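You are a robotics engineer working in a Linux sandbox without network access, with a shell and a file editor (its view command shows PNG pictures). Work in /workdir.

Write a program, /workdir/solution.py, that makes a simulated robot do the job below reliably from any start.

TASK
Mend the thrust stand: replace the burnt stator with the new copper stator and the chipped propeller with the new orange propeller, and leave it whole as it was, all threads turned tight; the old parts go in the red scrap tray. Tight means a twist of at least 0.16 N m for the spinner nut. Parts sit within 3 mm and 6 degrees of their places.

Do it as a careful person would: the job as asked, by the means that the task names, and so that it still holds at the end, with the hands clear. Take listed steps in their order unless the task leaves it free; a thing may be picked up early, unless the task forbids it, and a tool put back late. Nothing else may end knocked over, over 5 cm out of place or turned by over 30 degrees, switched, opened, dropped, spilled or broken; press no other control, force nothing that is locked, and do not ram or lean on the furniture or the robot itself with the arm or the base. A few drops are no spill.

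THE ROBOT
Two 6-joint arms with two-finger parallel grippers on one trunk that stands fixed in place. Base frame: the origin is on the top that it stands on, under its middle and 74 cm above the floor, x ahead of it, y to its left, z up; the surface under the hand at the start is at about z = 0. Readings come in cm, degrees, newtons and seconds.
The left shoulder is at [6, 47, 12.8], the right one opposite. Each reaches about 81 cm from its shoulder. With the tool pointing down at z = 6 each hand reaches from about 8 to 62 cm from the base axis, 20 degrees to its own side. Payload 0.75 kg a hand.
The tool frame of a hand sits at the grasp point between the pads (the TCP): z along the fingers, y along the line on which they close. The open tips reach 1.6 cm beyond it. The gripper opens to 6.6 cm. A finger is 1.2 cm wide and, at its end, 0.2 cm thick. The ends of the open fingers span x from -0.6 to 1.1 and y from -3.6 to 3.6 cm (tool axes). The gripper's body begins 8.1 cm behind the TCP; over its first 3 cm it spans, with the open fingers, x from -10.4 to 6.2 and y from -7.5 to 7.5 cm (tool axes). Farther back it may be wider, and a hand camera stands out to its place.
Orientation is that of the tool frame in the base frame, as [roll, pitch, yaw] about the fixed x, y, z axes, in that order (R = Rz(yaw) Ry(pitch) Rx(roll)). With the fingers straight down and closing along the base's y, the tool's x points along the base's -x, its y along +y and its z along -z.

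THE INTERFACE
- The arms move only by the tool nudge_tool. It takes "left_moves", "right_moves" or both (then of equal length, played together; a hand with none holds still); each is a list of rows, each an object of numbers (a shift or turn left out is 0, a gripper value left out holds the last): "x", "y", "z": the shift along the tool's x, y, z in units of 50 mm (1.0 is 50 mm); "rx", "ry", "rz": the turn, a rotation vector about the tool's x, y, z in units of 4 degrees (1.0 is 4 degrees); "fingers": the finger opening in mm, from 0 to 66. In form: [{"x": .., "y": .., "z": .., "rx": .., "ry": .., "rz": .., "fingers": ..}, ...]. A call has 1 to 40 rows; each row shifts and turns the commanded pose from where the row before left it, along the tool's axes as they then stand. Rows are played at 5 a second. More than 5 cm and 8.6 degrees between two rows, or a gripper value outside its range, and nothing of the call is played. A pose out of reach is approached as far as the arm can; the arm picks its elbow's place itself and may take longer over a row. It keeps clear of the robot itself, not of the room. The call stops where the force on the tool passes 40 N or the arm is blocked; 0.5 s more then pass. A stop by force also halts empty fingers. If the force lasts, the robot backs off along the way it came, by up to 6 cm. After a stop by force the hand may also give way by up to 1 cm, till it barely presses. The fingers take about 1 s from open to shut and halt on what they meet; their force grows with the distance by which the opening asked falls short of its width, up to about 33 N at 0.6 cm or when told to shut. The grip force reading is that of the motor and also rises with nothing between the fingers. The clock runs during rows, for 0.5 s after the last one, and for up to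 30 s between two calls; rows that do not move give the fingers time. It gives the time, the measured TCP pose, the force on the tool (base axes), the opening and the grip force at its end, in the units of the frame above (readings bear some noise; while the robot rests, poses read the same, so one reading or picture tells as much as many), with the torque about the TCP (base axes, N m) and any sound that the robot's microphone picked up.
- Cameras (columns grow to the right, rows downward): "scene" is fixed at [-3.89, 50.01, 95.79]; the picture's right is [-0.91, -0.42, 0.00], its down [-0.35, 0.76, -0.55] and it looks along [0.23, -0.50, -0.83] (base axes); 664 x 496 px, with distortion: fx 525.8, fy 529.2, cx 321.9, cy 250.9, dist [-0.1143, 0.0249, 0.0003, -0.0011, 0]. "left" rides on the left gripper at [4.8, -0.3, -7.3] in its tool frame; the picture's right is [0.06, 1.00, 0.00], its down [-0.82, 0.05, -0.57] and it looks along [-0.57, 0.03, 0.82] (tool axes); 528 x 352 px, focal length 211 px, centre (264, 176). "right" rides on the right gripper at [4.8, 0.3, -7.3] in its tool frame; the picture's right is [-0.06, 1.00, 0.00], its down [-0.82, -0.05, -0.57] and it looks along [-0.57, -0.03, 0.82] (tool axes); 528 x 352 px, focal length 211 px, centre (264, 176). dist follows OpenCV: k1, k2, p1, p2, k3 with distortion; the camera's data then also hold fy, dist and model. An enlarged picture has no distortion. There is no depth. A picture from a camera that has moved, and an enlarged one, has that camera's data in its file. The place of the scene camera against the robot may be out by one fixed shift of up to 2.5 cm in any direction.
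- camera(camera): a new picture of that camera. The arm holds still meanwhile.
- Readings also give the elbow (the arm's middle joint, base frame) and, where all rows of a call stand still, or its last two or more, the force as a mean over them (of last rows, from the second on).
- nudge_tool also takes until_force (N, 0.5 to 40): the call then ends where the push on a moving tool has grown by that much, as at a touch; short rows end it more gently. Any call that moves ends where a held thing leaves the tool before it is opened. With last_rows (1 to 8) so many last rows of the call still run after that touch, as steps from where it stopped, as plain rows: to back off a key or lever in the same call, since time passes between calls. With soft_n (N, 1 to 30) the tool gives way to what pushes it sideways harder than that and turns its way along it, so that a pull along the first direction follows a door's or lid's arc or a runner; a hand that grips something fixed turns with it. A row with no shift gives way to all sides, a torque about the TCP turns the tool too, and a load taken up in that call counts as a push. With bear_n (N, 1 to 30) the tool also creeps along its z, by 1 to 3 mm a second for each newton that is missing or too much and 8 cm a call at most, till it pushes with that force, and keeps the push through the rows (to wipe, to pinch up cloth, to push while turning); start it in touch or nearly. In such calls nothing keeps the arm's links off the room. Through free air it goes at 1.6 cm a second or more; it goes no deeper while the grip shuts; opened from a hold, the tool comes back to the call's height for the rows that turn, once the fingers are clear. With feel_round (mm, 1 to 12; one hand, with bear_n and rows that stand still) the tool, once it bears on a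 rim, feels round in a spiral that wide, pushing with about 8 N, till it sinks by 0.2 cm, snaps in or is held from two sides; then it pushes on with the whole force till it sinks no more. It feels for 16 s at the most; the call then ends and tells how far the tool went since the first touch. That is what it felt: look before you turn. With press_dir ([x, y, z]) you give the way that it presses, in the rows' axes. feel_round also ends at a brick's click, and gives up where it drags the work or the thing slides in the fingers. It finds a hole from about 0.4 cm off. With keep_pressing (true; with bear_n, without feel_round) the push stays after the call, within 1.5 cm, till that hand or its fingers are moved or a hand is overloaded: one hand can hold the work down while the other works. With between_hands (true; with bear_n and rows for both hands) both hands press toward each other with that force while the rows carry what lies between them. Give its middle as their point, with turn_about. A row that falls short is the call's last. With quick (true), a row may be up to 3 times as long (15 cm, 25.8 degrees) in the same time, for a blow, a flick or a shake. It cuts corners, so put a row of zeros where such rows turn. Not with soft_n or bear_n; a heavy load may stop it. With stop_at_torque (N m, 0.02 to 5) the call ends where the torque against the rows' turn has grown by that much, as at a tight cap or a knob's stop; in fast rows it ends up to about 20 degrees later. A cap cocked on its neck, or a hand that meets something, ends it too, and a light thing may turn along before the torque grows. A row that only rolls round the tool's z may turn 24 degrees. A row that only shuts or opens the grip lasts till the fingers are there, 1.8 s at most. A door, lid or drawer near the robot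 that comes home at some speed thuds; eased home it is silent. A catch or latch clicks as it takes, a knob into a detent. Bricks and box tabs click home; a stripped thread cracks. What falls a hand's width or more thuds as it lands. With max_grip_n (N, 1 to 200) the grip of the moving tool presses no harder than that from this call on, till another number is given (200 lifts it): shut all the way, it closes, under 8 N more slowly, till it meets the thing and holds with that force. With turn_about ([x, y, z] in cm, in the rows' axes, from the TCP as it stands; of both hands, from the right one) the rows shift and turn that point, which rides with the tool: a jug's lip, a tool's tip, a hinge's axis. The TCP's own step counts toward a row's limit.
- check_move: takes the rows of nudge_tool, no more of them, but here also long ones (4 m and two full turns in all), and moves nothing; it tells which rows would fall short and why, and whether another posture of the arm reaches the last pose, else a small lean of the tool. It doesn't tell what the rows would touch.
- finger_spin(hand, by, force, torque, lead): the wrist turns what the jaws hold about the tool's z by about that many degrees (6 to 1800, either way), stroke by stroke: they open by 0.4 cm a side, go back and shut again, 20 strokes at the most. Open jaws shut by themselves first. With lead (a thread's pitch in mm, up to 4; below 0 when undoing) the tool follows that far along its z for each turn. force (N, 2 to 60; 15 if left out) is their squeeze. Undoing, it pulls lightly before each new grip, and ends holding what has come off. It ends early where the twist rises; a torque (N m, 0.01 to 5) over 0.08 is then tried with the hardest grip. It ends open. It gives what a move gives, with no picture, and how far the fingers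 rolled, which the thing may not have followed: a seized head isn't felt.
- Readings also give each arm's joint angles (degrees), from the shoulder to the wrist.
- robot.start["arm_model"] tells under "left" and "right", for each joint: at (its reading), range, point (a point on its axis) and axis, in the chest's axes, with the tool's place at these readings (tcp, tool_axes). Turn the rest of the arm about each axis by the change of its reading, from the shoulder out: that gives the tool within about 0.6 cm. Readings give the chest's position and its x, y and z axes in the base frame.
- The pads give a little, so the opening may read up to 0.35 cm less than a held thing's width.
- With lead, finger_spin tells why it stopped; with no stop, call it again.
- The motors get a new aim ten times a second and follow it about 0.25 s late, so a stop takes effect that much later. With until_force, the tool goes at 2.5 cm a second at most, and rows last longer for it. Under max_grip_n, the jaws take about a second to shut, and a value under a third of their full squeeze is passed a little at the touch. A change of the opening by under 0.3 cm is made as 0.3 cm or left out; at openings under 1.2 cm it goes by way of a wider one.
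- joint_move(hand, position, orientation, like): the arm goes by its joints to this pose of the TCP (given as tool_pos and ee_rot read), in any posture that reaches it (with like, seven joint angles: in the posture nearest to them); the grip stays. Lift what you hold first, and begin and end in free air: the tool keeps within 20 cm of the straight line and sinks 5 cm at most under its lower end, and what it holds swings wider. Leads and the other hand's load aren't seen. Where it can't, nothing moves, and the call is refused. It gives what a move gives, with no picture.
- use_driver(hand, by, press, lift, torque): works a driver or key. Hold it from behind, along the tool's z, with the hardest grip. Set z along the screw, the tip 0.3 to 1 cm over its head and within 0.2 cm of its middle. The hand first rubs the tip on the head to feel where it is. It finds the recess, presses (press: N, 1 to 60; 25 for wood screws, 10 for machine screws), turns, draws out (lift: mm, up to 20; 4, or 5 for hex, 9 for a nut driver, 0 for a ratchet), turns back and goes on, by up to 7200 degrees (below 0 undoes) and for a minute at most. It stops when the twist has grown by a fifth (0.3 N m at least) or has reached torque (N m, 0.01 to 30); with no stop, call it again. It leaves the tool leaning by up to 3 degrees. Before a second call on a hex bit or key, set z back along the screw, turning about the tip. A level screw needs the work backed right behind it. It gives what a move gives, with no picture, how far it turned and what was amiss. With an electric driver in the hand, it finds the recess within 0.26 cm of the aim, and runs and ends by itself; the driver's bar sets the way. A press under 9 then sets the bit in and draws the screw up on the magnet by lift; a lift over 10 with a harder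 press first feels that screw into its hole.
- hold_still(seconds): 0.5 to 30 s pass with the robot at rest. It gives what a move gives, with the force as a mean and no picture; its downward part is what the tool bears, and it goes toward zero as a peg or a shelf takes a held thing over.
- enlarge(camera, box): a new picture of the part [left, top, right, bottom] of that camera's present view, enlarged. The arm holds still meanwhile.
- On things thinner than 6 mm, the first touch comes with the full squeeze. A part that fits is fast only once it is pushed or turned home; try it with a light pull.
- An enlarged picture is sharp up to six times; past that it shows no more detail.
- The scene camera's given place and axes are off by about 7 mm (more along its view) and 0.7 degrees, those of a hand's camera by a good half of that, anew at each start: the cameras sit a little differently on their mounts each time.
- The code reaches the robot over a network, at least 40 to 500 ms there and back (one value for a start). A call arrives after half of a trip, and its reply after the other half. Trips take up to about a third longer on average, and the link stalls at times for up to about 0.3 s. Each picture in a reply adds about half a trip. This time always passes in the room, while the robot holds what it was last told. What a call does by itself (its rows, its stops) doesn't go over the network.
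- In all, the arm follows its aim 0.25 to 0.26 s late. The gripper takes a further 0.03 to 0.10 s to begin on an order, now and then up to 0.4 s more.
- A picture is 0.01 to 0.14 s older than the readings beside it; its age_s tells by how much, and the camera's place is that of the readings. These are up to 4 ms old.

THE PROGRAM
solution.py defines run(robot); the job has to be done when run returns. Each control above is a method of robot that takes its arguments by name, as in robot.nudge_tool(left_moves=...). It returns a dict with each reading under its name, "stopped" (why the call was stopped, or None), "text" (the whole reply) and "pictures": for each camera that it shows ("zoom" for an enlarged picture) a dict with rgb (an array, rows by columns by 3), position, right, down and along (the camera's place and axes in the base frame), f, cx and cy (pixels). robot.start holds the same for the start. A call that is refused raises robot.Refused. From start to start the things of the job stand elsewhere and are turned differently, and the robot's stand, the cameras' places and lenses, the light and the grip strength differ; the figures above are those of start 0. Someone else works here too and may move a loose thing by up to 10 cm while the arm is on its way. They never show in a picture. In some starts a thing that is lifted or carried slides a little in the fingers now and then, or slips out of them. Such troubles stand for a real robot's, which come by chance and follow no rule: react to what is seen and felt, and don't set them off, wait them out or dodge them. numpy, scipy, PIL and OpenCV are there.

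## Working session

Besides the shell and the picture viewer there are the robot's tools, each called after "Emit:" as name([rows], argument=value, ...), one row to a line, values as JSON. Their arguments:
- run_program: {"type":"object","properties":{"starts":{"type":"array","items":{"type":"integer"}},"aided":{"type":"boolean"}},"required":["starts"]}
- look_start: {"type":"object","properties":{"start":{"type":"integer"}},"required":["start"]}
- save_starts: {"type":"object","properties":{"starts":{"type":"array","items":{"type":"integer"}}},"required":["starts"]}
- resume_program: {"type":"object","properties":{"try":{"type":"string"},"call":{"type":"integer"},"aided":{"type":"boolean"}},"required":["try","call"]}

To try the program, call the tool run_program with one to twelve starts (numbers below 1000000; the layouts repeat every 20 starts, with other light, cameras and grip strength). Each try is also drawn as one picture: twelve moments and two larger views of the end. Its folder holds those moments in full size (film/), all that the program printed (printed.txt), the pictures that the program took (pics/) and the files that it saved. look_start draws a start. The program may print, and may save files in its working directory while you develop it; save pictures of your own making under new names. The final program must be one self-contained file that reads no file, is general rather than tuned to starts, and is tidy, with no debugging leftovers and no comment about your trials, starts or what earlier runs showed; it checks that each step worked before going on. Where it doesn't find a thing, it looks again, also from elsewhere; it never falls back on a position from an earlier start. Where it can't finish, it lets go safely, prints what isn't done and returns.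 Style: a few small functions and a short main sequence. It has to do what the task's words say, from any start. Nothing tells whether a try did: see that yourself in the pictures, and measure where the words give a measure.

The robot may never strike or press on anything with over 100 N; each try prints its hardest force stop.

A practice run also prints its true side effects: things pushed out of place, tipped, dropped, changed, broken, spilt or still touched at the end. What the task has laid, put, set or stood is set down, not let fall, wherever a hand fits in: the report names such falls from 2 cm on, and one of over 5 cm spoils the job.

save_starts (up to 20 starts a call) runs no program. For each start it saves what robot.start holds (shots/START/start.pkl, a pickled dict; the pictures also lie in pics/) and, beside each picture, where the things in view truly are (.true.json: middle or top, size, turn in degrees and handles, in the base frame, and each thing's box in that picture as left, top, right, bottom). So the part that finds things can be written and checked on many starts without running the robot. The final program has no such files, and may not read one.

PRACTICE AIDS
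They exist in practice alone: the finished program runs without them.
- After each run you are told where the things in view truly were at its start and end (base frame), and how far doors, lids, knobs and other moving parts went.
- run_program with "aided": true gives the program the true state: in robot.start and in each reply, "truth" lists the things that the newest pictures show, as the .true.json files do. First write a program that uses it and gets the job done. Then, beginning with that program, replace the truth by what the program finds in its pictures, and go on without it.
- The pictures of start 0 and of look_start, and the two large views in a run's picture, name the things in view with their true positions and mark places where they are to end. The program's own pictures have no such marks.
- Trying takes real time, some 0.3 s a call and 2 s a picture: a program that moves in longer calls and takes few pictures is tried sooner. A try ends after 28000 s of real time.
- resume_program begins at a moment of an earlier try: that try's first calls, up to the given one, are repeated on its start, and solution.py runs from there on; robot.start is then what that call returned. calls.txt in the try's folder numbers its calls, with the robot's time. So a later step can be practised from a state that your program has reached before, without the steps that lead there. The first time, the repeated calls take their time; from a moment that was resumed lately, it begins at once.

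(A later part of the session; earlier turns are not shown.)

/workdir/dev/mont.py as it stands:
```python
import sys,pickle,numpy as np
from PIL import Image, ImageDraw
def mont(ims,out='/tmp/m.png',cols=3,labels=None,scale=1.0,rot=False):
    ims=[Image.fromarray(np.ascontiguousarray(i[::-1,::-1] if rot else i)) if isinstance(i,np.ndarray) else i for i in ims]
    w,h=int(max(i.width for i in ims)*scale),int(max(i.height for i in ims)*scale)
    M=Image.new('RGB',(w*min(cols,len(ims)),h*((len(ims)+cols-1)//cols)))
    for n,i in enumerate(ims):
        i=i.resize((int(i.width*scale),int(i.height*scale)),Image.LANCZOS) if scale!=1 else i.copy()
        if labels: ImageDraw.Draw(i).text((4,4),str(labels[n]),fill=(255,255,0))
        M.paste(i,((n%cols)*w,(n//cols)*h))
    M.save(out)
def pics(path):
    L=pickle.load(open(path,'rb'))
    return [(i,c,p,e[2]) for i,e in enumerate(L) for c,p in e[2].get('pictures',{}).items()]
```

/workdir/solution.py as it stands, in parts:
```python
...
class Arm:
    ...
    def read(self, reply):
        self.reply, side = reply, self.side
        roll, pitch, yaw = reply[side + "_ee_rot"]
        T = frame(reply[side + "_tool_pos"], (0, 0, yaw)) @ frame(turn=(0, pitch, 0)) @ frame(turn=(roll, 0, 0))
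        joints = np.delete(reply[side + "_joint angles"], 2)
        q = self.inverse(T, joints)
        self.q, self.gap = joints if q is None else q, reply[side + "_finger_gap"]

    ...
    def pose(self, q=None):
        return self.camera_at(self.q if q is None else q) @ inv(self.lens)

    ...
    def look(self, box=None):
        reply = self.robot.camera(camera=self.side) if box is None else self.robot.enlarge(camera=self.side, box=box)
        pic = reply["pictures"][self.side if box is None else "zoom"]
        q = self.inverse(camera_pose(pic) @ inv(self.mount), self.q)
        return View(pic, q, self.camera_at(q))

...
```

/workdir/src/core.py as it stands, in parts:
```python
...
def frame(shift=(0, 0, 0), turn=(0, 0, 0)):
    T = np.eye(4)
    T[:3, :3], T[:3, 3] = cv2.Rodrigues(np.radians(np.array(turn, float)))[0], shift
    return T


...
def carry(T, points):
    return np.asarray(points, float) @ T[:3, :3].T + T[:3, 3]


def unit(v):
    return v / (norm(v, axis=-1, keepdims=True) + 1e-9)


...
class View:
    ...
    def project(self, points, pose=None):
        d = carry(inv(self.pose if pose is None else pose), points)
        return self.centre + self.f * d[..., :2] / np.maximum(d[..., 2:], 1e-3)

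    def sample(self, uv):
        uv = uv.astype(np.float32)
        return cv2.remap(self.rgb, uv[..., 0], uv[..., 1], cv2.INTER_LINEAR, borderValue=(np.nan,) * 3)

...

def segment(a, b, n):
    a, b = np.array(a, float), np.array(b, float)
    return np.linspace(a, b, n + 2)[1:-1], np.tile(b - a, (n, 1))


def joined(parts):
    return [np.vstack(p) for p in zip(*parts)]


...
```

Emit:
run_program(starts=[0,5,10], aided=true)

```text
start 0: the program ran to its end; ended at 450 s after 282 calls; force stops 0; side effects: none; picture: runs/009_start0/film.png
truly, at the start (base frame, cm): new copper stator middle [15.0, -18.6, 1.2], turned 33.0 degrees; motor bell middle [30.0, -8.0, 8.5], turned -90.0 degrees; knurled drive hub middle [30.0, -8.0, 10.7], turned -90.0 degrees; new orange propeller middle [32.9, -29.7, 0.6], turned -126.0 degrees; red prop washer middle [30.0, -8.0, 12.8], turned -90.0 degrees; spinner nut middle [30.0, -8.0, 14.9], turned -90.0 degrees; burnt stator middle [30.0, -8.0, 7.8], turned -90.0 degrees; chipped propeller middle [30.0, -8.0, 11.9], turned -90.0 degrees; red scrap tray top [38.4, 26.3, 0.4], turned -89.0 degrees; red scrap tray middle [38.4, 26.3, 1.5], turned -89.0 degrees; thrust stand leaflet middle [60.5, -1.8, 13.3], turned -87.0 degrees
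truly, at the end (base frame, cm): new copper stator middle [15.0, -18.6, 1.2], turned 33.0 degrees; motor bell middle [32.7, -44.2, 1.7], turned -95.0 degrees; knurled drive hub middle [36.7, -38.8, 0.6], turned -112.0 degrees; new orange propeller middle [32.9, -29.7, 0.6], turned -126.0 degrees; red prop washer middle [16.5, -26.1, 0.4], turned -98.0 degrees; spinner nut middle [25.1, -25.8, 1.7], turned -52.0 degrees; burnt stator middle [42.5, -42.1, 1.2], turned -94.0 degrees; chipped propeller middle [19.1, 4.0, 0.6], turned -100.0 degrees; red scrap tray top [38.4, 26.3, 0.4], turned -89.0 degrees; red scrap tray middle [38.4, 26.3, 1.5], turned -89.0 degrees; thrust stand leaflet middle [60.5, -1.8, 13.3], turned -87.0 degrees
fingers (72, np.float64(0.17062144913993108)) [-0.15 -0.15 -0.59]
err [ 0.23 -0.05  0.74 -1.17 -3.49 -0.77 -1.24 -0.03  0.12  0.14  0.04 -0.17 -0.10 -0.09 -0.17]
[array([ 24.00, -26.00,   0.00]), array([ 16.00, -26.00,   0.00]), array([ 40.00, -32.00,   0.00]), array([ 36.00, -38.00,   0.00]), array([ 32.00, -44.00,   0.00]), array([ 42.00, -42.00,   0.00])]
[  56.97   20.62   67.06    0.85   94.77  158.01]
[-0.07, 0.06, -0.04]
[-0.07, 0.12, -0.04]
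[0.38, 0.15, -0.06]
[0.07, 0.2, -0.04]
[-0.09, 0.13, 0.0]
[0.09, -0.09, -0.06]
[0.07, 0.23, -0.04]
[-0.21, 0.06, 0.03]

start 5: the program ran to its end; ended at 456 s after 260 calls; force stops 0; side effects: none; picture: runs/009_start5/film.png
truly, at the start (base frame, cm): new copper stator middle [16.3, -36.5, 1.2], turned -48.0 degrees; motor bell middle [30.0, -8.0, 8.5], turned -90.0 degrees; knurled drive hub middle [30.0, -8.0, 10.7], turned -90.0 degrees; new orange propeller middle [29.2, -25.9, 0.6], turned 162.0 degrees; red prop washer middle [30.0, -8.0, 12.8], turned -90.0 degrees; spinner nut middle [30.0, -8.0, 14.9], turned -90.0 degrees; burnt stator middle [30.0, -8.0, 7.8], turned -90.0 degrees; chipped propeller middle [30.0, -8.0, 11.9], turned -90.0 degrees; red scrap tray top [36.0, 22.4, 0.4], turned -90.0 degrees; thrust stand leaflet middle [58.0, -9.7, 13.3], turned -96.0 degrees; red scrap tray middle [36.0, 22.4, 1.5], turned -90.0 degrees
truly, at the end (base frame, cm): new copper stator middle [16.3, -36.5, 1.2], turned -48.0 degrees; motor bell middle [38.9, -36.4, 1.7], turned -97.0 degrees; knurled drive hub middle [42.7, -22.2, 0.6], turned -105.0 degrees; new orange propeller middle [29.2, -25.9, 0.6], turned 162.0 degrees; red prop washer middle [24.8, -32.1, 0.4], turned -100.0 degrees; spinner nut middle [16.8, -15.8, 1.7], turned -81.0 degrees; burnt stator middle [29.0, -44.4, 1.2], turned -91.0 degrees; chipped propeller middle [19.8, 3.8, 0.6], turned -105.0 degrees; red scrap tray top [36.0, 22.4, 0.4], turned -90.0 degrees; red scrap tray middle [36.0, 22.4, 1.5], turned -90.0 degrees; thrust stand leaflet middle [58.0, -9.7, 13.3], turned -96.0 degrees
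fingers (69, np.float64(0.12524543060347912)) [ 0.12 -0.10 -0.10]
err [-0.36 -0.40  1.03  0.66  2.00 -5.58  0.77 -0.36  0.13  0.37  0.08 -0.23  0.11 -0.11 -0.26]
[array([ 16.00, -16.00,   0.00]), array([ 24.00, -32.00,   0.00]), array([ 30.00, -36.00,   0.00]), array([ 42.00, -22.00,   0.00]), array([ 38.00, -36.00,   0.00]), array([ 28.00, -44.00,   0.00])]
[ 60.38  19.62  69.97  -1.22  88.32 165.97]
[-0.07, 0.03, -0.02]
[-0.04, -0.06, -0.01]
[0.06, -0.23, -0.04]
[0.07, 0.03, -0.06]
[-0.3, -0.06, -0.06]
[-0.19, -0.06, -0.04]
[0.06, 0.04, -0.02]
[0.1, -0.14, -0.02]

start 10: the program ran to its end; ended at 372 s after 251 calls; force stops 0; side effects: none; picture: runs/009_start10/film.png
truly, at the start (base frame, cm): new copper stator middle [15.7, -11.7, 1.2], turned -22.0 degrees; motor bell middle [30.0, -8.0, 8.5], turned -90.0 degrees; knurled drive hub middle [30.0, -8.0, 10.7], turned -90.0 degrees; new orange propeller middle [40.4, -37.2, 0.6], turned 168.0 degrees; red prop washer middle [30.0, -8.0, 12.8], turned -90.0 degrees; spinner nut middle [30.0, -8.0, 14.9], turned -90.0 degrees; burnt stator middle [30.0, -8.0, 7.8], turned -90.0 degrees; chipped propeller middle [30.0, -8.0, 11.9], turned -90.0 degrees; red scrap tray top [26.4, 26.2, 0.4], turned -91.0 degrees; red scrap tray middle [26.4, 26.2, 1.5], turned -91.0 degrees; thrust stand leaflet middle [63.4, -3.7, 13.3], turned -89.0 degrees
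truly, at the end (base frame, cm): new copper stator middle [12.5, -5.4, 1.2], turned -29.0 degrees; motor bell middle [28.2, -42.3, 1.7], turned -92.0 degrees; knurled drive hub middle [40.4, -24.3, 0.6], turned -92.0 degrees; new orange propeller middle [40.4, -37.2, 0.6], turned 168.0 degrees; red prop washer middle [18.4, -22.1, 0.4], turned -93.0 degrees; spinner nut middle [24.7, -26.1, 1.7], turned -68.0 degrees; burnt stator middle [36.6, -44.2, 1.2], turned -92.0 degrees; chipped propeller middle [19.3, 4.3, 1.8], turned -97.0 degrees; red scrap tray top [26.5, 26.5, 0.4], turned -91.0 degrees; red scrap tray middle [26.5, 26.5, 1.5], turned -91.0 degrees; thrust stand leaflet middle [63.4, -3.7, 13.3], turned -89.0 degrees
fingers (72, np.float64(0.16456057627176912)) [ 0.09  0.03 -0.51]
err [ 0.55 -0.54  0.84 -2.41  0.21  0.52  0.03  0.36 -0.47  0.06  0.17 -0.47 -0.44 -0.10 -0.12]
[array([ 24.00, -26.00,   0.00]), array([ 18.00, -22.00,   0.00]), array([ 32.00, -26.00,   0.00]), array([ 40.00, -24.00,   0.00]), array([ 28.00, -42.00,   0.00]), array([ 36.00, -44.00,   0.00])]
[  57.54   18.82   70.70    2.01   89.53  157.78]
[-0.08, -0.14, -0.05]
[-0.2, 0.04, -0.02]
[-0.15, -0.29, -0.03]
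[0.03, 0.09, -0.02]
[-0.25, -0.08, -0.05]
[-0.01, -0.01, -0.08]
[-0.01, -0.04, -0.08]
[0.02, -0.08, -0.02]
```

```bash
cd /workdir && tail -n 34 runs/009_start0/out.txt | cut -c1-170; python3 -c "
import sys; sys.path.insert(0,'dev')
from mont import *
P=pics('runs/009_start0/log.pkl')
sel=[p for p in P if p[0]>160]
print([(p[0],p[1]) for p in sel])
mont([p[2]['rgb'] for p in sel[:20]],labels=[p[0] for p in sel[:20]],cols=4,scale=0.85)
mont([p[2]['rgb'] for p in sel[20:]],labels=[p[0] for p in sel[20:]],cols=4,scale=0.85,out='/tmp/m2.png')
"
```

```text
90 up tips [ 0.15 -0.09 19.06] gap 2.62 F [0.8, -0.8, -5.0] spinner nut [29.8, -8.0, 20.4] yaw 148.0 tilt 1
94 over tips [ -6.03 -18.07   2.32] gap 2.62 F [-4.9, -4.3, -1.0] spinner nut [24.9, -26.0, 3.7] yaw -52.0 tilt 0
96 down tips [ -5.81 -17.91   0.38] gap 2.62 F [-0.3, 0.2, 13.7] spinner nut [25.1, -25.8, 1.7] yaw -52.0 tilt 0
99 left tips [ -5.87 -18.02   5.46] gap 4.13 F [0.0, -0.3, -5.7] spinner nut [25.1, -25.8, 1.7] yaw -52.0 tilt 0
111 at tips [ 0.05 -0.02 12.84] gap 4.44 F [1.2, 2.8, 3.3] red prop washer [30.0, -8.0, 12.8] yaw -90.0 tilt 0
112 shut tips [-0.26  0.15 12.75] gap 2.66 F [-2.3, -0.7, 4.5]
114 lifted tips [  0.03   0.00  18.52] gap 2.66 F [-6.3, -8.8, -5.0] red prop washer [30.3, -8.2, 18.6] yaw -97.0 tilt 1
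118 over tips [-13.97 -18.02   2.47] gap 2.66 F [-1.5, -0.9, -4.5] red prop washer [16.5, -26.1, 2.5] yaw -97.0 tilt 0
120 down tips [-14.01 -18.02   0.35] gap 2.66 F [1.1, 0.3, 5.6] red prop washer [16.5, -26.1, 0.4] yaw -97.0 tilt 1
123 left tips [-14.00 -18.02   5.56] gap 4.17 F [-1.6, -0.6, -4.7] red prop washer [16.5, -26.1, 0.4] yaw -98.0 tilt 0
134 at tips [-0.04 -0.02 11.93] gap 3.74 F [0.1, 0.3, 1.5] chipped propeller [30.1, -8.0, 11.9] yaw -90.0 tilt 0
135 shut tips [-0.23  0.16 11.86] gap 1.85 F [-2.1, 0.2, 6.6]
137 lifted tips [-0.01 -0.07 18.49] gap 1.85 F [-6.1, -8.5, -4.7] chipped propeller [30.2, -8.2, 18.5] yaw -100.0 tilt 0
145 over tips [-11.01  11.91   2.63] gap 1.85 F [0.0, -1.5, -4.5] chipped propeller [19.3, 3.6, 2.5] yaw -100.0 tilt 0
147 down tips [-11.09  12.23   1.00] gap 1.85 F [0.5, 2.8, 2.9] chipped propeller [19.1, 4.0, 0.7] yaw -100.0 tilt 0
150 left tips [-11.08  12.01   5.63] gap 3.36 F [-1.0, -2.0, -4.4] chipped propeller [19.1, 4.0, 0.6] yaw -100.0 tilt 0
171 at tips [  0.05   0.11  10.95] gap 3.95 F [-4.4, -9.1, -2.7] knurled drive hub [30.1, -8.0, 10.7] yaw -90.0 tilt 0
172 shut tips [-0.26  0.30 10.95] gap 2.24 F [-5.7, -6.5, -0.4]
174 lifted tips [-0.12  0.06 18.19] gap 2.24 F [-4.9, -8.4, -4.3] knurled drive hub [30.1, -8.2, 18.2] yaw -98.0 tilt 0
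183 over tips [  5.98 -29.94   2.58] gap 2.13 F [2.2, 0.8, 3.8] knurled drive hub [36.6, -38.5, 2.5] yaw -112.0 tilt 0
185 down tips [  6.04 -30.27   0.68] gap 2.13 F [0.7, 2.8, 12.0] knurled drive hub [36.7, -38.8, 0.6] yaw -112.0 tilt 0
188 left tips [  6.05 -30.20   5.72] gap 3.6 F [-1.4, -0.5, -4.6] knurled drive hub [36.7, -38.8, 0.6] yaw -112.0 tilt 0
206 at tips [-0.04  0.06  8.61] gap 6.61 F [-4.0, -6.0, -0.9] motor bell [30.0, -8.0, 8.5] yaw -90.0 tilt 0
207 shut tips [-0.29  0.36  8.60] gap 5.11 F [-5.1, -7.2, 0.2]
209 lifted tips [-0.29  0.10 19.66] gap 5.11 F [-5.8, -10.0, -6.0] motor bell [30.0, -8.2, 19.5] yaw -94.0 tilt 1
220 over tips [  2.07 -36.02   3.91] gap 5.11 F [-1.0, -0.6, -5.2] motor bell [32.7, -44.3, 4.0] yaw -94.0 tilt 0
222 down tips [  2.10 -35.97   1.75] gap 5.11 F [1.0, 1.9, 2.4] motor bell [32.8, -44.3, 1.8] yaw -94.0 tilt 0
225 left tips [  2.05 -36.00   7.00] gap 6.61 F [-0.7, -0.2, -5.3] motor bell [32.7, -44.2, 1.7] yaw -95.0 tilt 0
245 at tips [ 0.08  0.01  7.84] gap 5.81 F [5.6, 8.1, 0.0] burnt stator [30.0, -8.0, 7.8] yaw -90.0 tilt 0
246 shut tips [-0.27  0.13  7.83] gap 4.09 F [2.7, 8.9, 1.2]
248 lifted tips [ 0.01 -0.09 19.15] gap 4.09 F [-6.4, -9.9, -5.5] burnt stator [30.2, -8.2, 19.2] yaw -94.0 tilt 1
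252 over tips [ 11.99 -33.96   3.11] gap 4.09 F [7.7, 0.4, -2.8] burnt stator [42.6, -42.1, 3.3] yaw -94.0 tilt 0
254 down tips [ 11.89 -33.97   1.23] gap 4.09 F [2.1, 0.3, 2.3] burnt stator [42.5, -42.1, 1.4] yaw -93.0 tilt 0
257 left tips [ 11.83 -33.89   6.20] gap 5.56 F [-0.1, 0.4, -4.6] burnt stator [42.5, -42.1, 1.2] yaw -94.0 tilt 0
[(161, 'zoom'), (171, 'zoom'), (174, 'zoom'), (183, 'zoom'), (185, 'zoom'), (188, 'zoom'), (190, 'right'), (191, 'zoom'), (196, 'zoom'), (206, 'zoom'), (209, 'zoom'), (220, 'zoom'), (222, 'zoom'), (225, 'zoom'), (227, 'right'), (228, 'zoom'), (235, 'zoom'), (245, 'zoom'), (248, 'zoom'), (252, 'zoom'), (254, 'zoom'), (257, 'zoom'), (259, 'right'), (260, 'zoom'), (262, 'zoom'), (263, 'zoom'), (264, 'zoom'), (266, 'zoom'), (267, 'zoom'), (268, 'zoom'), (270, 'right'), (271, 'zoom'), (273, 'right'), (274, 'zoom'), (277, 'right'), (278, 'zoom'), (280, 'right'), (281, 'zoom')]
```

View /tmp/m.png

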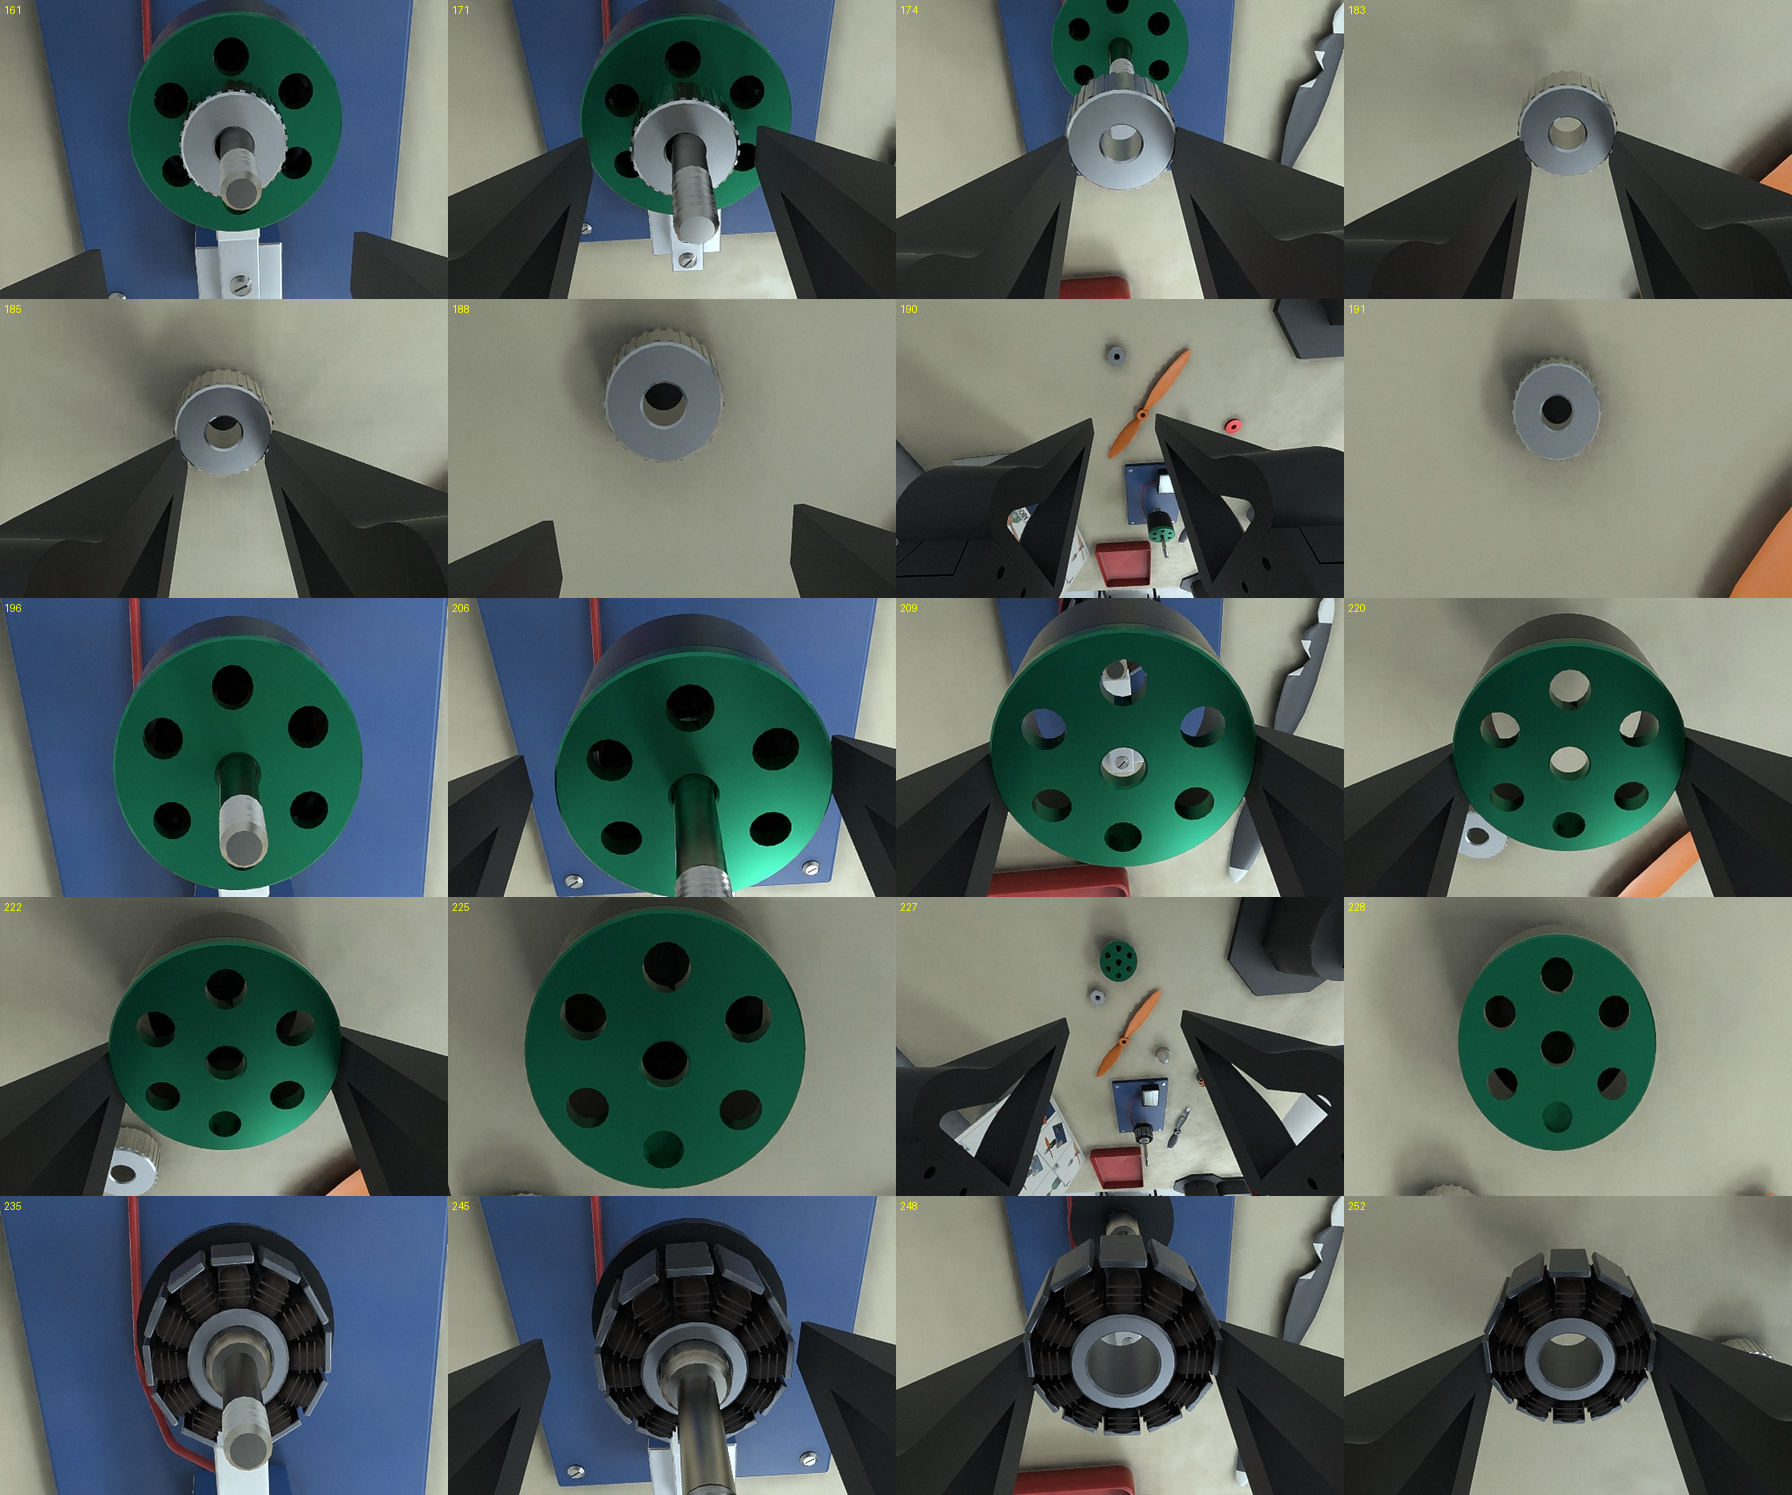

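View /tmp/m2.png

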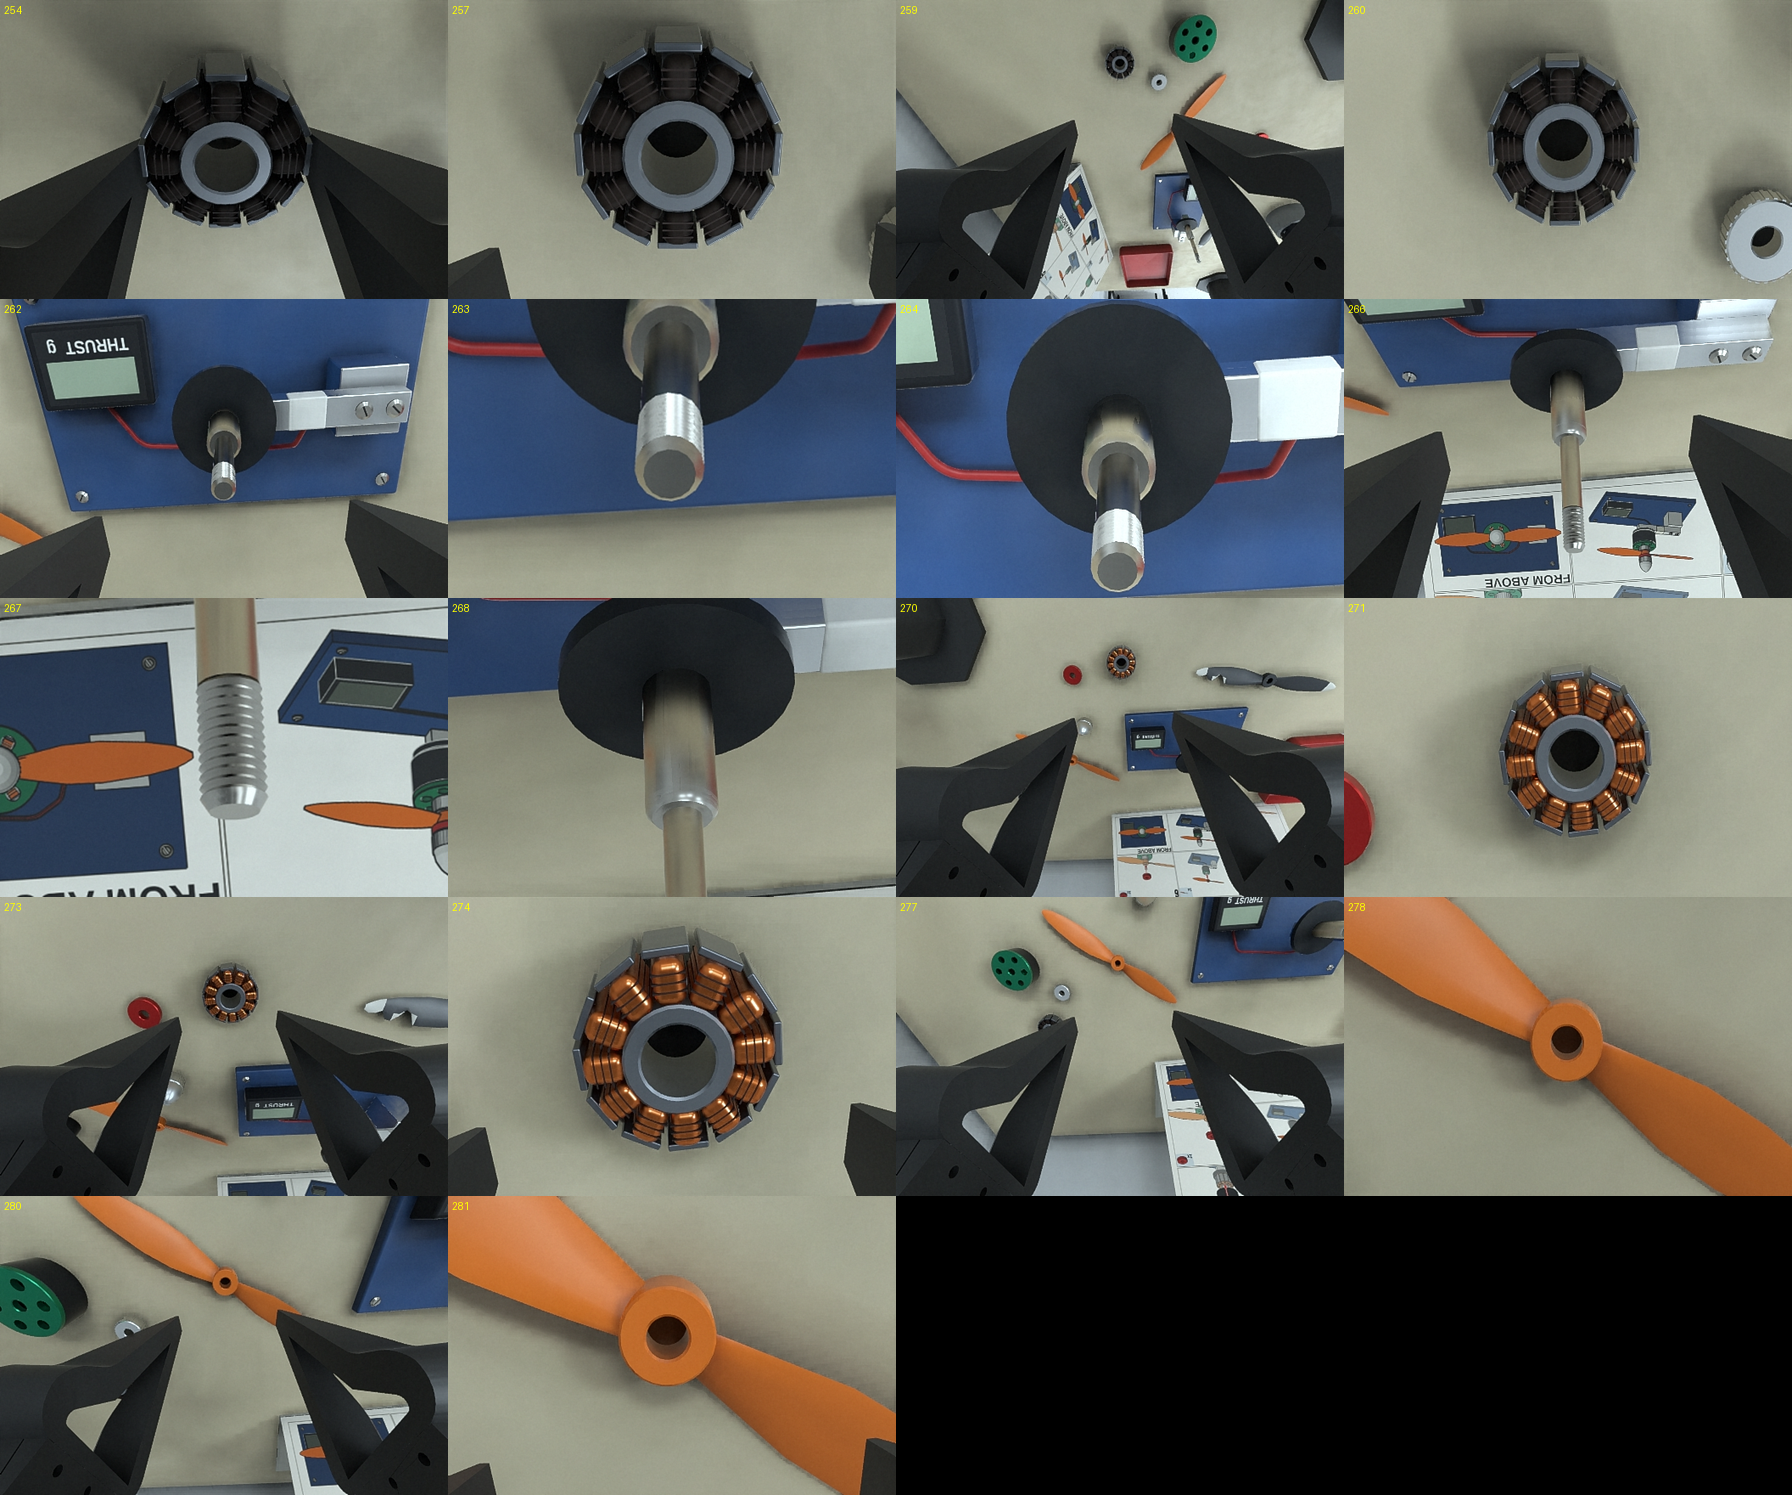

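```bash
cd /workdir
cat > dev/offline.py <<'E'
"""views(run) -> list of dicts, by replaying the run's own solution.py on its log"""
import pickle,os,sys,io,contextlib,numpy as np
def views(run):
    d='/workdir/runs/'+run; out=d+'/views.pkl'
    if os.path.exists(out): return pickle.load(open(out,'rb'))
    log=pickle.load(open(d+'/log.pkl','rb')); os.makedirs('/tmp/rp',exist_ok=True); cwd=os.getcwd(); os.chdir('/tmp/rp')
    g={'__name__':'x'}; exec(open(d+'/solution.py').read(),g)
    class R: Refused=RuntimeError
    L=g['_Log'](R(),log); g['LOG']=L; V=[]; look=g['Arm'].look
    def look2(s,*a,**k):
        v=look(s,*a,**k)
        V.append(dict(call=len(L.log)-1,side=s.side,rgb=v.rgb.astype(np.uint8),f=v.f,cx=v.centre[0]+.5,cy=v.centre[1]+.5,pose=v.pose,q=v.q,lens=s.lens.copy(),gap=s.gap,truth=dict(L.truth))); return v
    g['Arm'].look=look2
    with contextlib.redirect_stdout(io.StringIO()):
        try: g['_run'](L)
        except Exception as e: pass
    os.chdir(cwd); pickle.dump(V,open(out,'wb')); return V
E
python3 - <<'E'
import sys,pickle; sys.path.insert(0,'/workdir/dev')
import numpy as np
np.set_printoptions(suppress=True,precision=2,linewidth=200)
from offline import *
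for r in ('009_start0','009_start5','009_start10'): print(len(views(r)))
L=pickle.load(open('/workdir/runs/009_start10/log.pkl','rb')); last=None
for i,(n,k,r) in enumerate(L):
    for t in r.get('truth') or []:
        if t['name']=='new copper stator':
            if t['centre']!=last: print(i,n,t['centre'],'prev seen',pi if last else None)
            last=t['centre']; pi=i
m=L[0][2]['arm_model']['right']; print(m['range'],m['at'])
for i in range(0,60): 
    r=L[i][2]
    if 'right_tool_pos' in r: print(i,r['right_tool_pos'],end=' ')
E
```

```text
77
77
77
0 start [15.7, -11.7, 1.2] prev seen None
242 camera [14.9, -10.1, 1.2] prev seen 241
243 enlarge [13.3, -7.0, 1.2] prev seen 242
244 nudge_tool [12.5, -5.4, 1.2] prev seen 243
[[-175.0, 175.0], [-104.0, 70.0], [0.0, 0.0], [2.0, 178.0], [-175.0, 175.0], [-105.0, 126.0], [-175.0, 175.0]] [59.87, 15.9, 0.0, 51.58, 0.03, 113.26, 59.81]
0 [26.78, -11.18, 31.55] 1 [26.78, -11.18, 31.57] 2 [28.34, -13.93, 25.44] 3 [28.38, -13.97, 25.38] 5 [28.38, -14.0, 25.39] 7 [27.54, -8.05, 23.86] 9 [25.89, -17.56, 23.59] 11 [19.32, -11.31, 21.68] 13 [29.82, -12.86, 23.15] 15 [30.07, -9.54, 22.66] 17 [27.95, -7.67, 21.64] 19 [29.77, -8.02, 19.73] 20 [29.92, -8.11, 19.58] 21 [29.81, -8.0, 15.28] 22 [29.64, -7.89, 15.2] 23 [29.61, -7.86, 15.25] 25 [29.62, -7.87, 15.26] 26 [29.83, -8.08, 14.95] 27 [29.86, -7.92, 15.35] 28 [29.65, -7.79, 15.35] 29 [29.7, -7.8, 15.41] 31 [29.81, -7.76, 15.39] 32 [29.88, -7.83, 15.37] 33 [29.85, -7.96, 15.24] 34 [29.7, -8.13, 15.49] 35 [29.75, -7.82, 15.56] 36 [29.7, -7.96, 15.46] 37 [29.61, -7.94, 15.46] 38 [29.58, -7.83, 15.54] 40 [29.83, -8.0, 15.53] 41 [29.97, -7.97, 15.49] 42 [30.01, -8.04, 15.41] 43 [29.83, -8.0, 15.5] 44 [29.63, -7.91, 15.5] 45 [29.6, -7.87, 15.59] 47 [29.62, -7.9, 15.6] 48 [29.52, -7.91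, 15.65] 49 [29.64, -8.1, 15.81] 50 [29.77, -7.92, 15.66] 51 [29.64, -7.78, 15.58] 52 [29.75, -7.78, 15.69] 54 [29.86, -7.67, 15.66] 55 [30.05, -7.69, 15.64] 56 [29.79, -8.01, 15.35] 57 [29.76, -7.97, 15.74] 58 [29.62, -7.9, 15.85] 59 [29.61, -7.88, 15.97] 
```

```bash
cd /workdir && python3 - <<'E'
s=open('src/core.py').read()
s=s.replace('''def segment(a, b, n):''','''def ring(r, z, n=48, centre=(0, 0), arc=(0, 360)):
    a = np.radians(np.linspace(*arc, n, endpoint=False))
    return np.c_[centre[0] + r * np.cos(a), centre[1] + r * np.sin(a), z + 0 * a], np.c_[-np.sin(a), np.cos(a), 0 * a]


def segment(a, b, n):''')
open('src/core.py','w').write(s)
E
cat > dev/geo.py <<'E'
import sys,pickle; sys.path.insert(0,'/workdir/dev')
exec(open('/workdir/src/core.py').read())
np.set_printoptions(suppress=True,precision=3,linewidth=200)
from offline import views
from mont import mont
def mk(d): 
    v=View(d,d['q'],d['pose']); v.d=d; return v
def field(v,sigma):
    im=cv2.GaussianBlur(v.rgb,(0,0),sigma); gx,gy=(cv2.Sobel(im,cv2.CV_32F,i,1-i)*sigma/8 for i in (1,0))
    a,b,c=(gx*gx).sum(-1),(gy*gy).sum(-1),(gx*gy).sum(-1)
    return np.dstack([a-b,2*c])/(a+b+9)[...,None]
def search(v,pts,tan,T,span,depth,step):
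    ray=unit(T[:3,3]-v.pose[:3,3]); px=v.f/carry(inv(v.pose),T[:3,3])[2]
    F=field(v,max(0.8,0.5*step*px)); a=np.arange(-span,span+1e-6,step); c=np.arange(-depth,depth+1e-6,3*step)
    G=np.stack(np.meshgrid(a,a,c),-1).reshape(-1,3)@np.array([T[:3,0],T[:3,1],ray])
    uv=v.project(carry(T,pts)+G[:,None]).astype(np.float32); t=unit(v.project(carry(T,pts+0.01*tan))-v.project(carry(T,pts)))
    w=np.c_[t[:,1]**2-t[:,0]**2,-2*t[:,0]*t[:,1]]
    s=(cv2.remap(F,uv[...,0],uv[...,1],cv2.INTER_LINEAR)*w).sum(-1).mean(1)
    return frame(G[s.argmax()])@T,s.max()
def locate(v,pts,tan,T):
    T,s=search(v,pts,tan,T,1.0,0.9,0.1); T,s=search(v,pts,tan,T,0.15,0.45,0.025); T,s=search(v,pts,tan,T,0.04,0.12,0.008); return T,s
def unwrap(v,T,z,rmax,ppc=200):
    r=np.arange(0,rmax,1/ppc); a=np.radians(np.arange(0,360,1.0))
    P=np.stack([r[None]*np.cos(a[:,None]),r[None]*np.sin(a[:,None]),z+0*r[None]*a[:,None]],-1)
    im=np.nan_to_num(v.sample(v.project(carry(T,P)))); im=(255*(im/255)**0.7).astype(np.uint8)
    for k in np.arange(0,rmax,0.1):
        big=abs(k*2-round(k*2))<1e-6
        for y in (0,120,240): cv2.line(im,(int(round(k*ppc)),y),(int(round(k*ppc)),y+(14 if big else 6)),(255,255,0),1)
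    return im
def draw(v,pts,T,im=None,col=(0,255,255)):
    im=v.rgb.astype(np.uint8).copy() if im is None else im
    for u in v.project(carry(T,pts)): 
        if 0<=u[0]<528 and 0<=u[1]<352: cv2.circle(im,(int(u[0]*16),int(u[1]*16)),12,col,-1,cv2.LINE_AA,4)
    return im
def foot(t): return frame(np.array(t['centre'])-[0,0,t['size'][2]/2])
E
cat > /tmp/a.py <<'E'
exec(open('/workdir/dev/geo.py').read())
V={d['call']:mk(d) for d in views('009_start0')}
print([ (c,round(v.f)) for c,v in V.items()])
M={'red prop washer':([(1.4,.7),(.45,.7)],[123,126]),'knurled drive hub':([(1.15,1.2),(.45,1.2)],[188,191]),'motor bell':([(2.55,3.3),(.45,3.3)],[225,228]),'burnt stator':([(1.15,2.4),(.8,2.4)],[257,260]),'new copper stator':([(1.15,2.4),(.8,2.4)],[274]),'new orange propeller':([(1.0,1.1),(.45,1.1)],[281]),'spinner nut':([(1.35,1.5)],[99,102])}
ims=[];lab=[]
for n,(rs,cs) in M.items():
    pts,tan=joined([ring(r,z,64) for r,z in rs])
    for c in cs:
        v=V[c]; T0=foot(v.d['truth'][n]); T,s=locate(v,pts,tan,T0); print(n,c,T[:3,3]-T0[:3,3],s,norm(T[:3,3]-v.pose[:3,3]))
        ims.append(unwrap(v,T,rs[0][1],2.75)); lab.append('%s %d'%(n,c))
mont(ims,labels=lab,cols=3)
E
python3 /tmp/a.py
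```

```text
[(4, 531), (6, 211), (8, 211), (10, 211), (12, 211), (14, 211), (16, 211), (18, 211), (31, 520), (38, 524), (49, 524), (56, 526), (63, 536), (70, 531), (78, 543), (87, 585), (89, 527), (90, 1032), (94, 461), (96, 461), (99, 774), (101, 211), (102, 1072), (109, 670), (111, 505), (114, 527), (118, 461), (120, 461), (123, 780), (125, 211), (126, 1062), (131, 715), (134, 512), (137, 527), (145, 461), (147, 461), (150, 782), (152, 211), (153, 1062), (161, 769), (171, 516), (174, 527), (183, 461), (185, 461), (188, 796), (190, 211), (191, 1072), (196, 896), (206, 559), (209, 527), (220, 461), (222, 461), (225, 845), (227, 211), (228, 1110), (235, 907), (245, 535), (248, 527), (252, 461), (254, 461), (257, 808), (259, 211), (260, 1093), (262, 531), (263, 1487), (264, 1144), (266, 539), (267, 1652), (268, 1126), (270, 211), (271, 1083), (273, 211), (274, 782), (277, 211), (278, 1110), (280, 211), (281, 808)]
red prop washer 123 [-0.375 -0.338 -0.069] 0.9289388842069181 15.671935258805696
red prop washer 126 [-0.112 -0.216 -0.171] 0.9447201595995961 29.23399726616813
knurled drive hub 188 [-0.464 -0.385 -0.093] 0.8297872042067138 15.76491734134951
knurled drive hub 191 [-0.212 -0.349 -0.349] 0.8751277097296356 29.623104874712027
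motor bell 225 [-0.444 -0.494  0.072] 0.8639306895572914 16.877504598925224
motor bell 228 [-0.212 -0.5    0.222] 0.9278155098112495 30.168638829027255
burnt stator 257 [-0.481 -0.118 -0.833] 0.9326343702267486 17.190976293829298
burnt stator 260 [-0.223 -0.134 -1.449] 0.9425553435632309 31.512556149572283
new copper stator 274 [-0.021 -0.012 -0.641] 0.92618857196424 16.559551774213325
new orange propeller 281 [-0.387 -0.124 -0.143] 0.9166021694785975 15.95952946041539
spinner nut 99 [-0.536 -0.132  0.417] 0.699083139291393 15.438983080772896
spinner nut 102 [-0.207 -0.182  0.391] 0.6961029435942632 29.03189119751128
```

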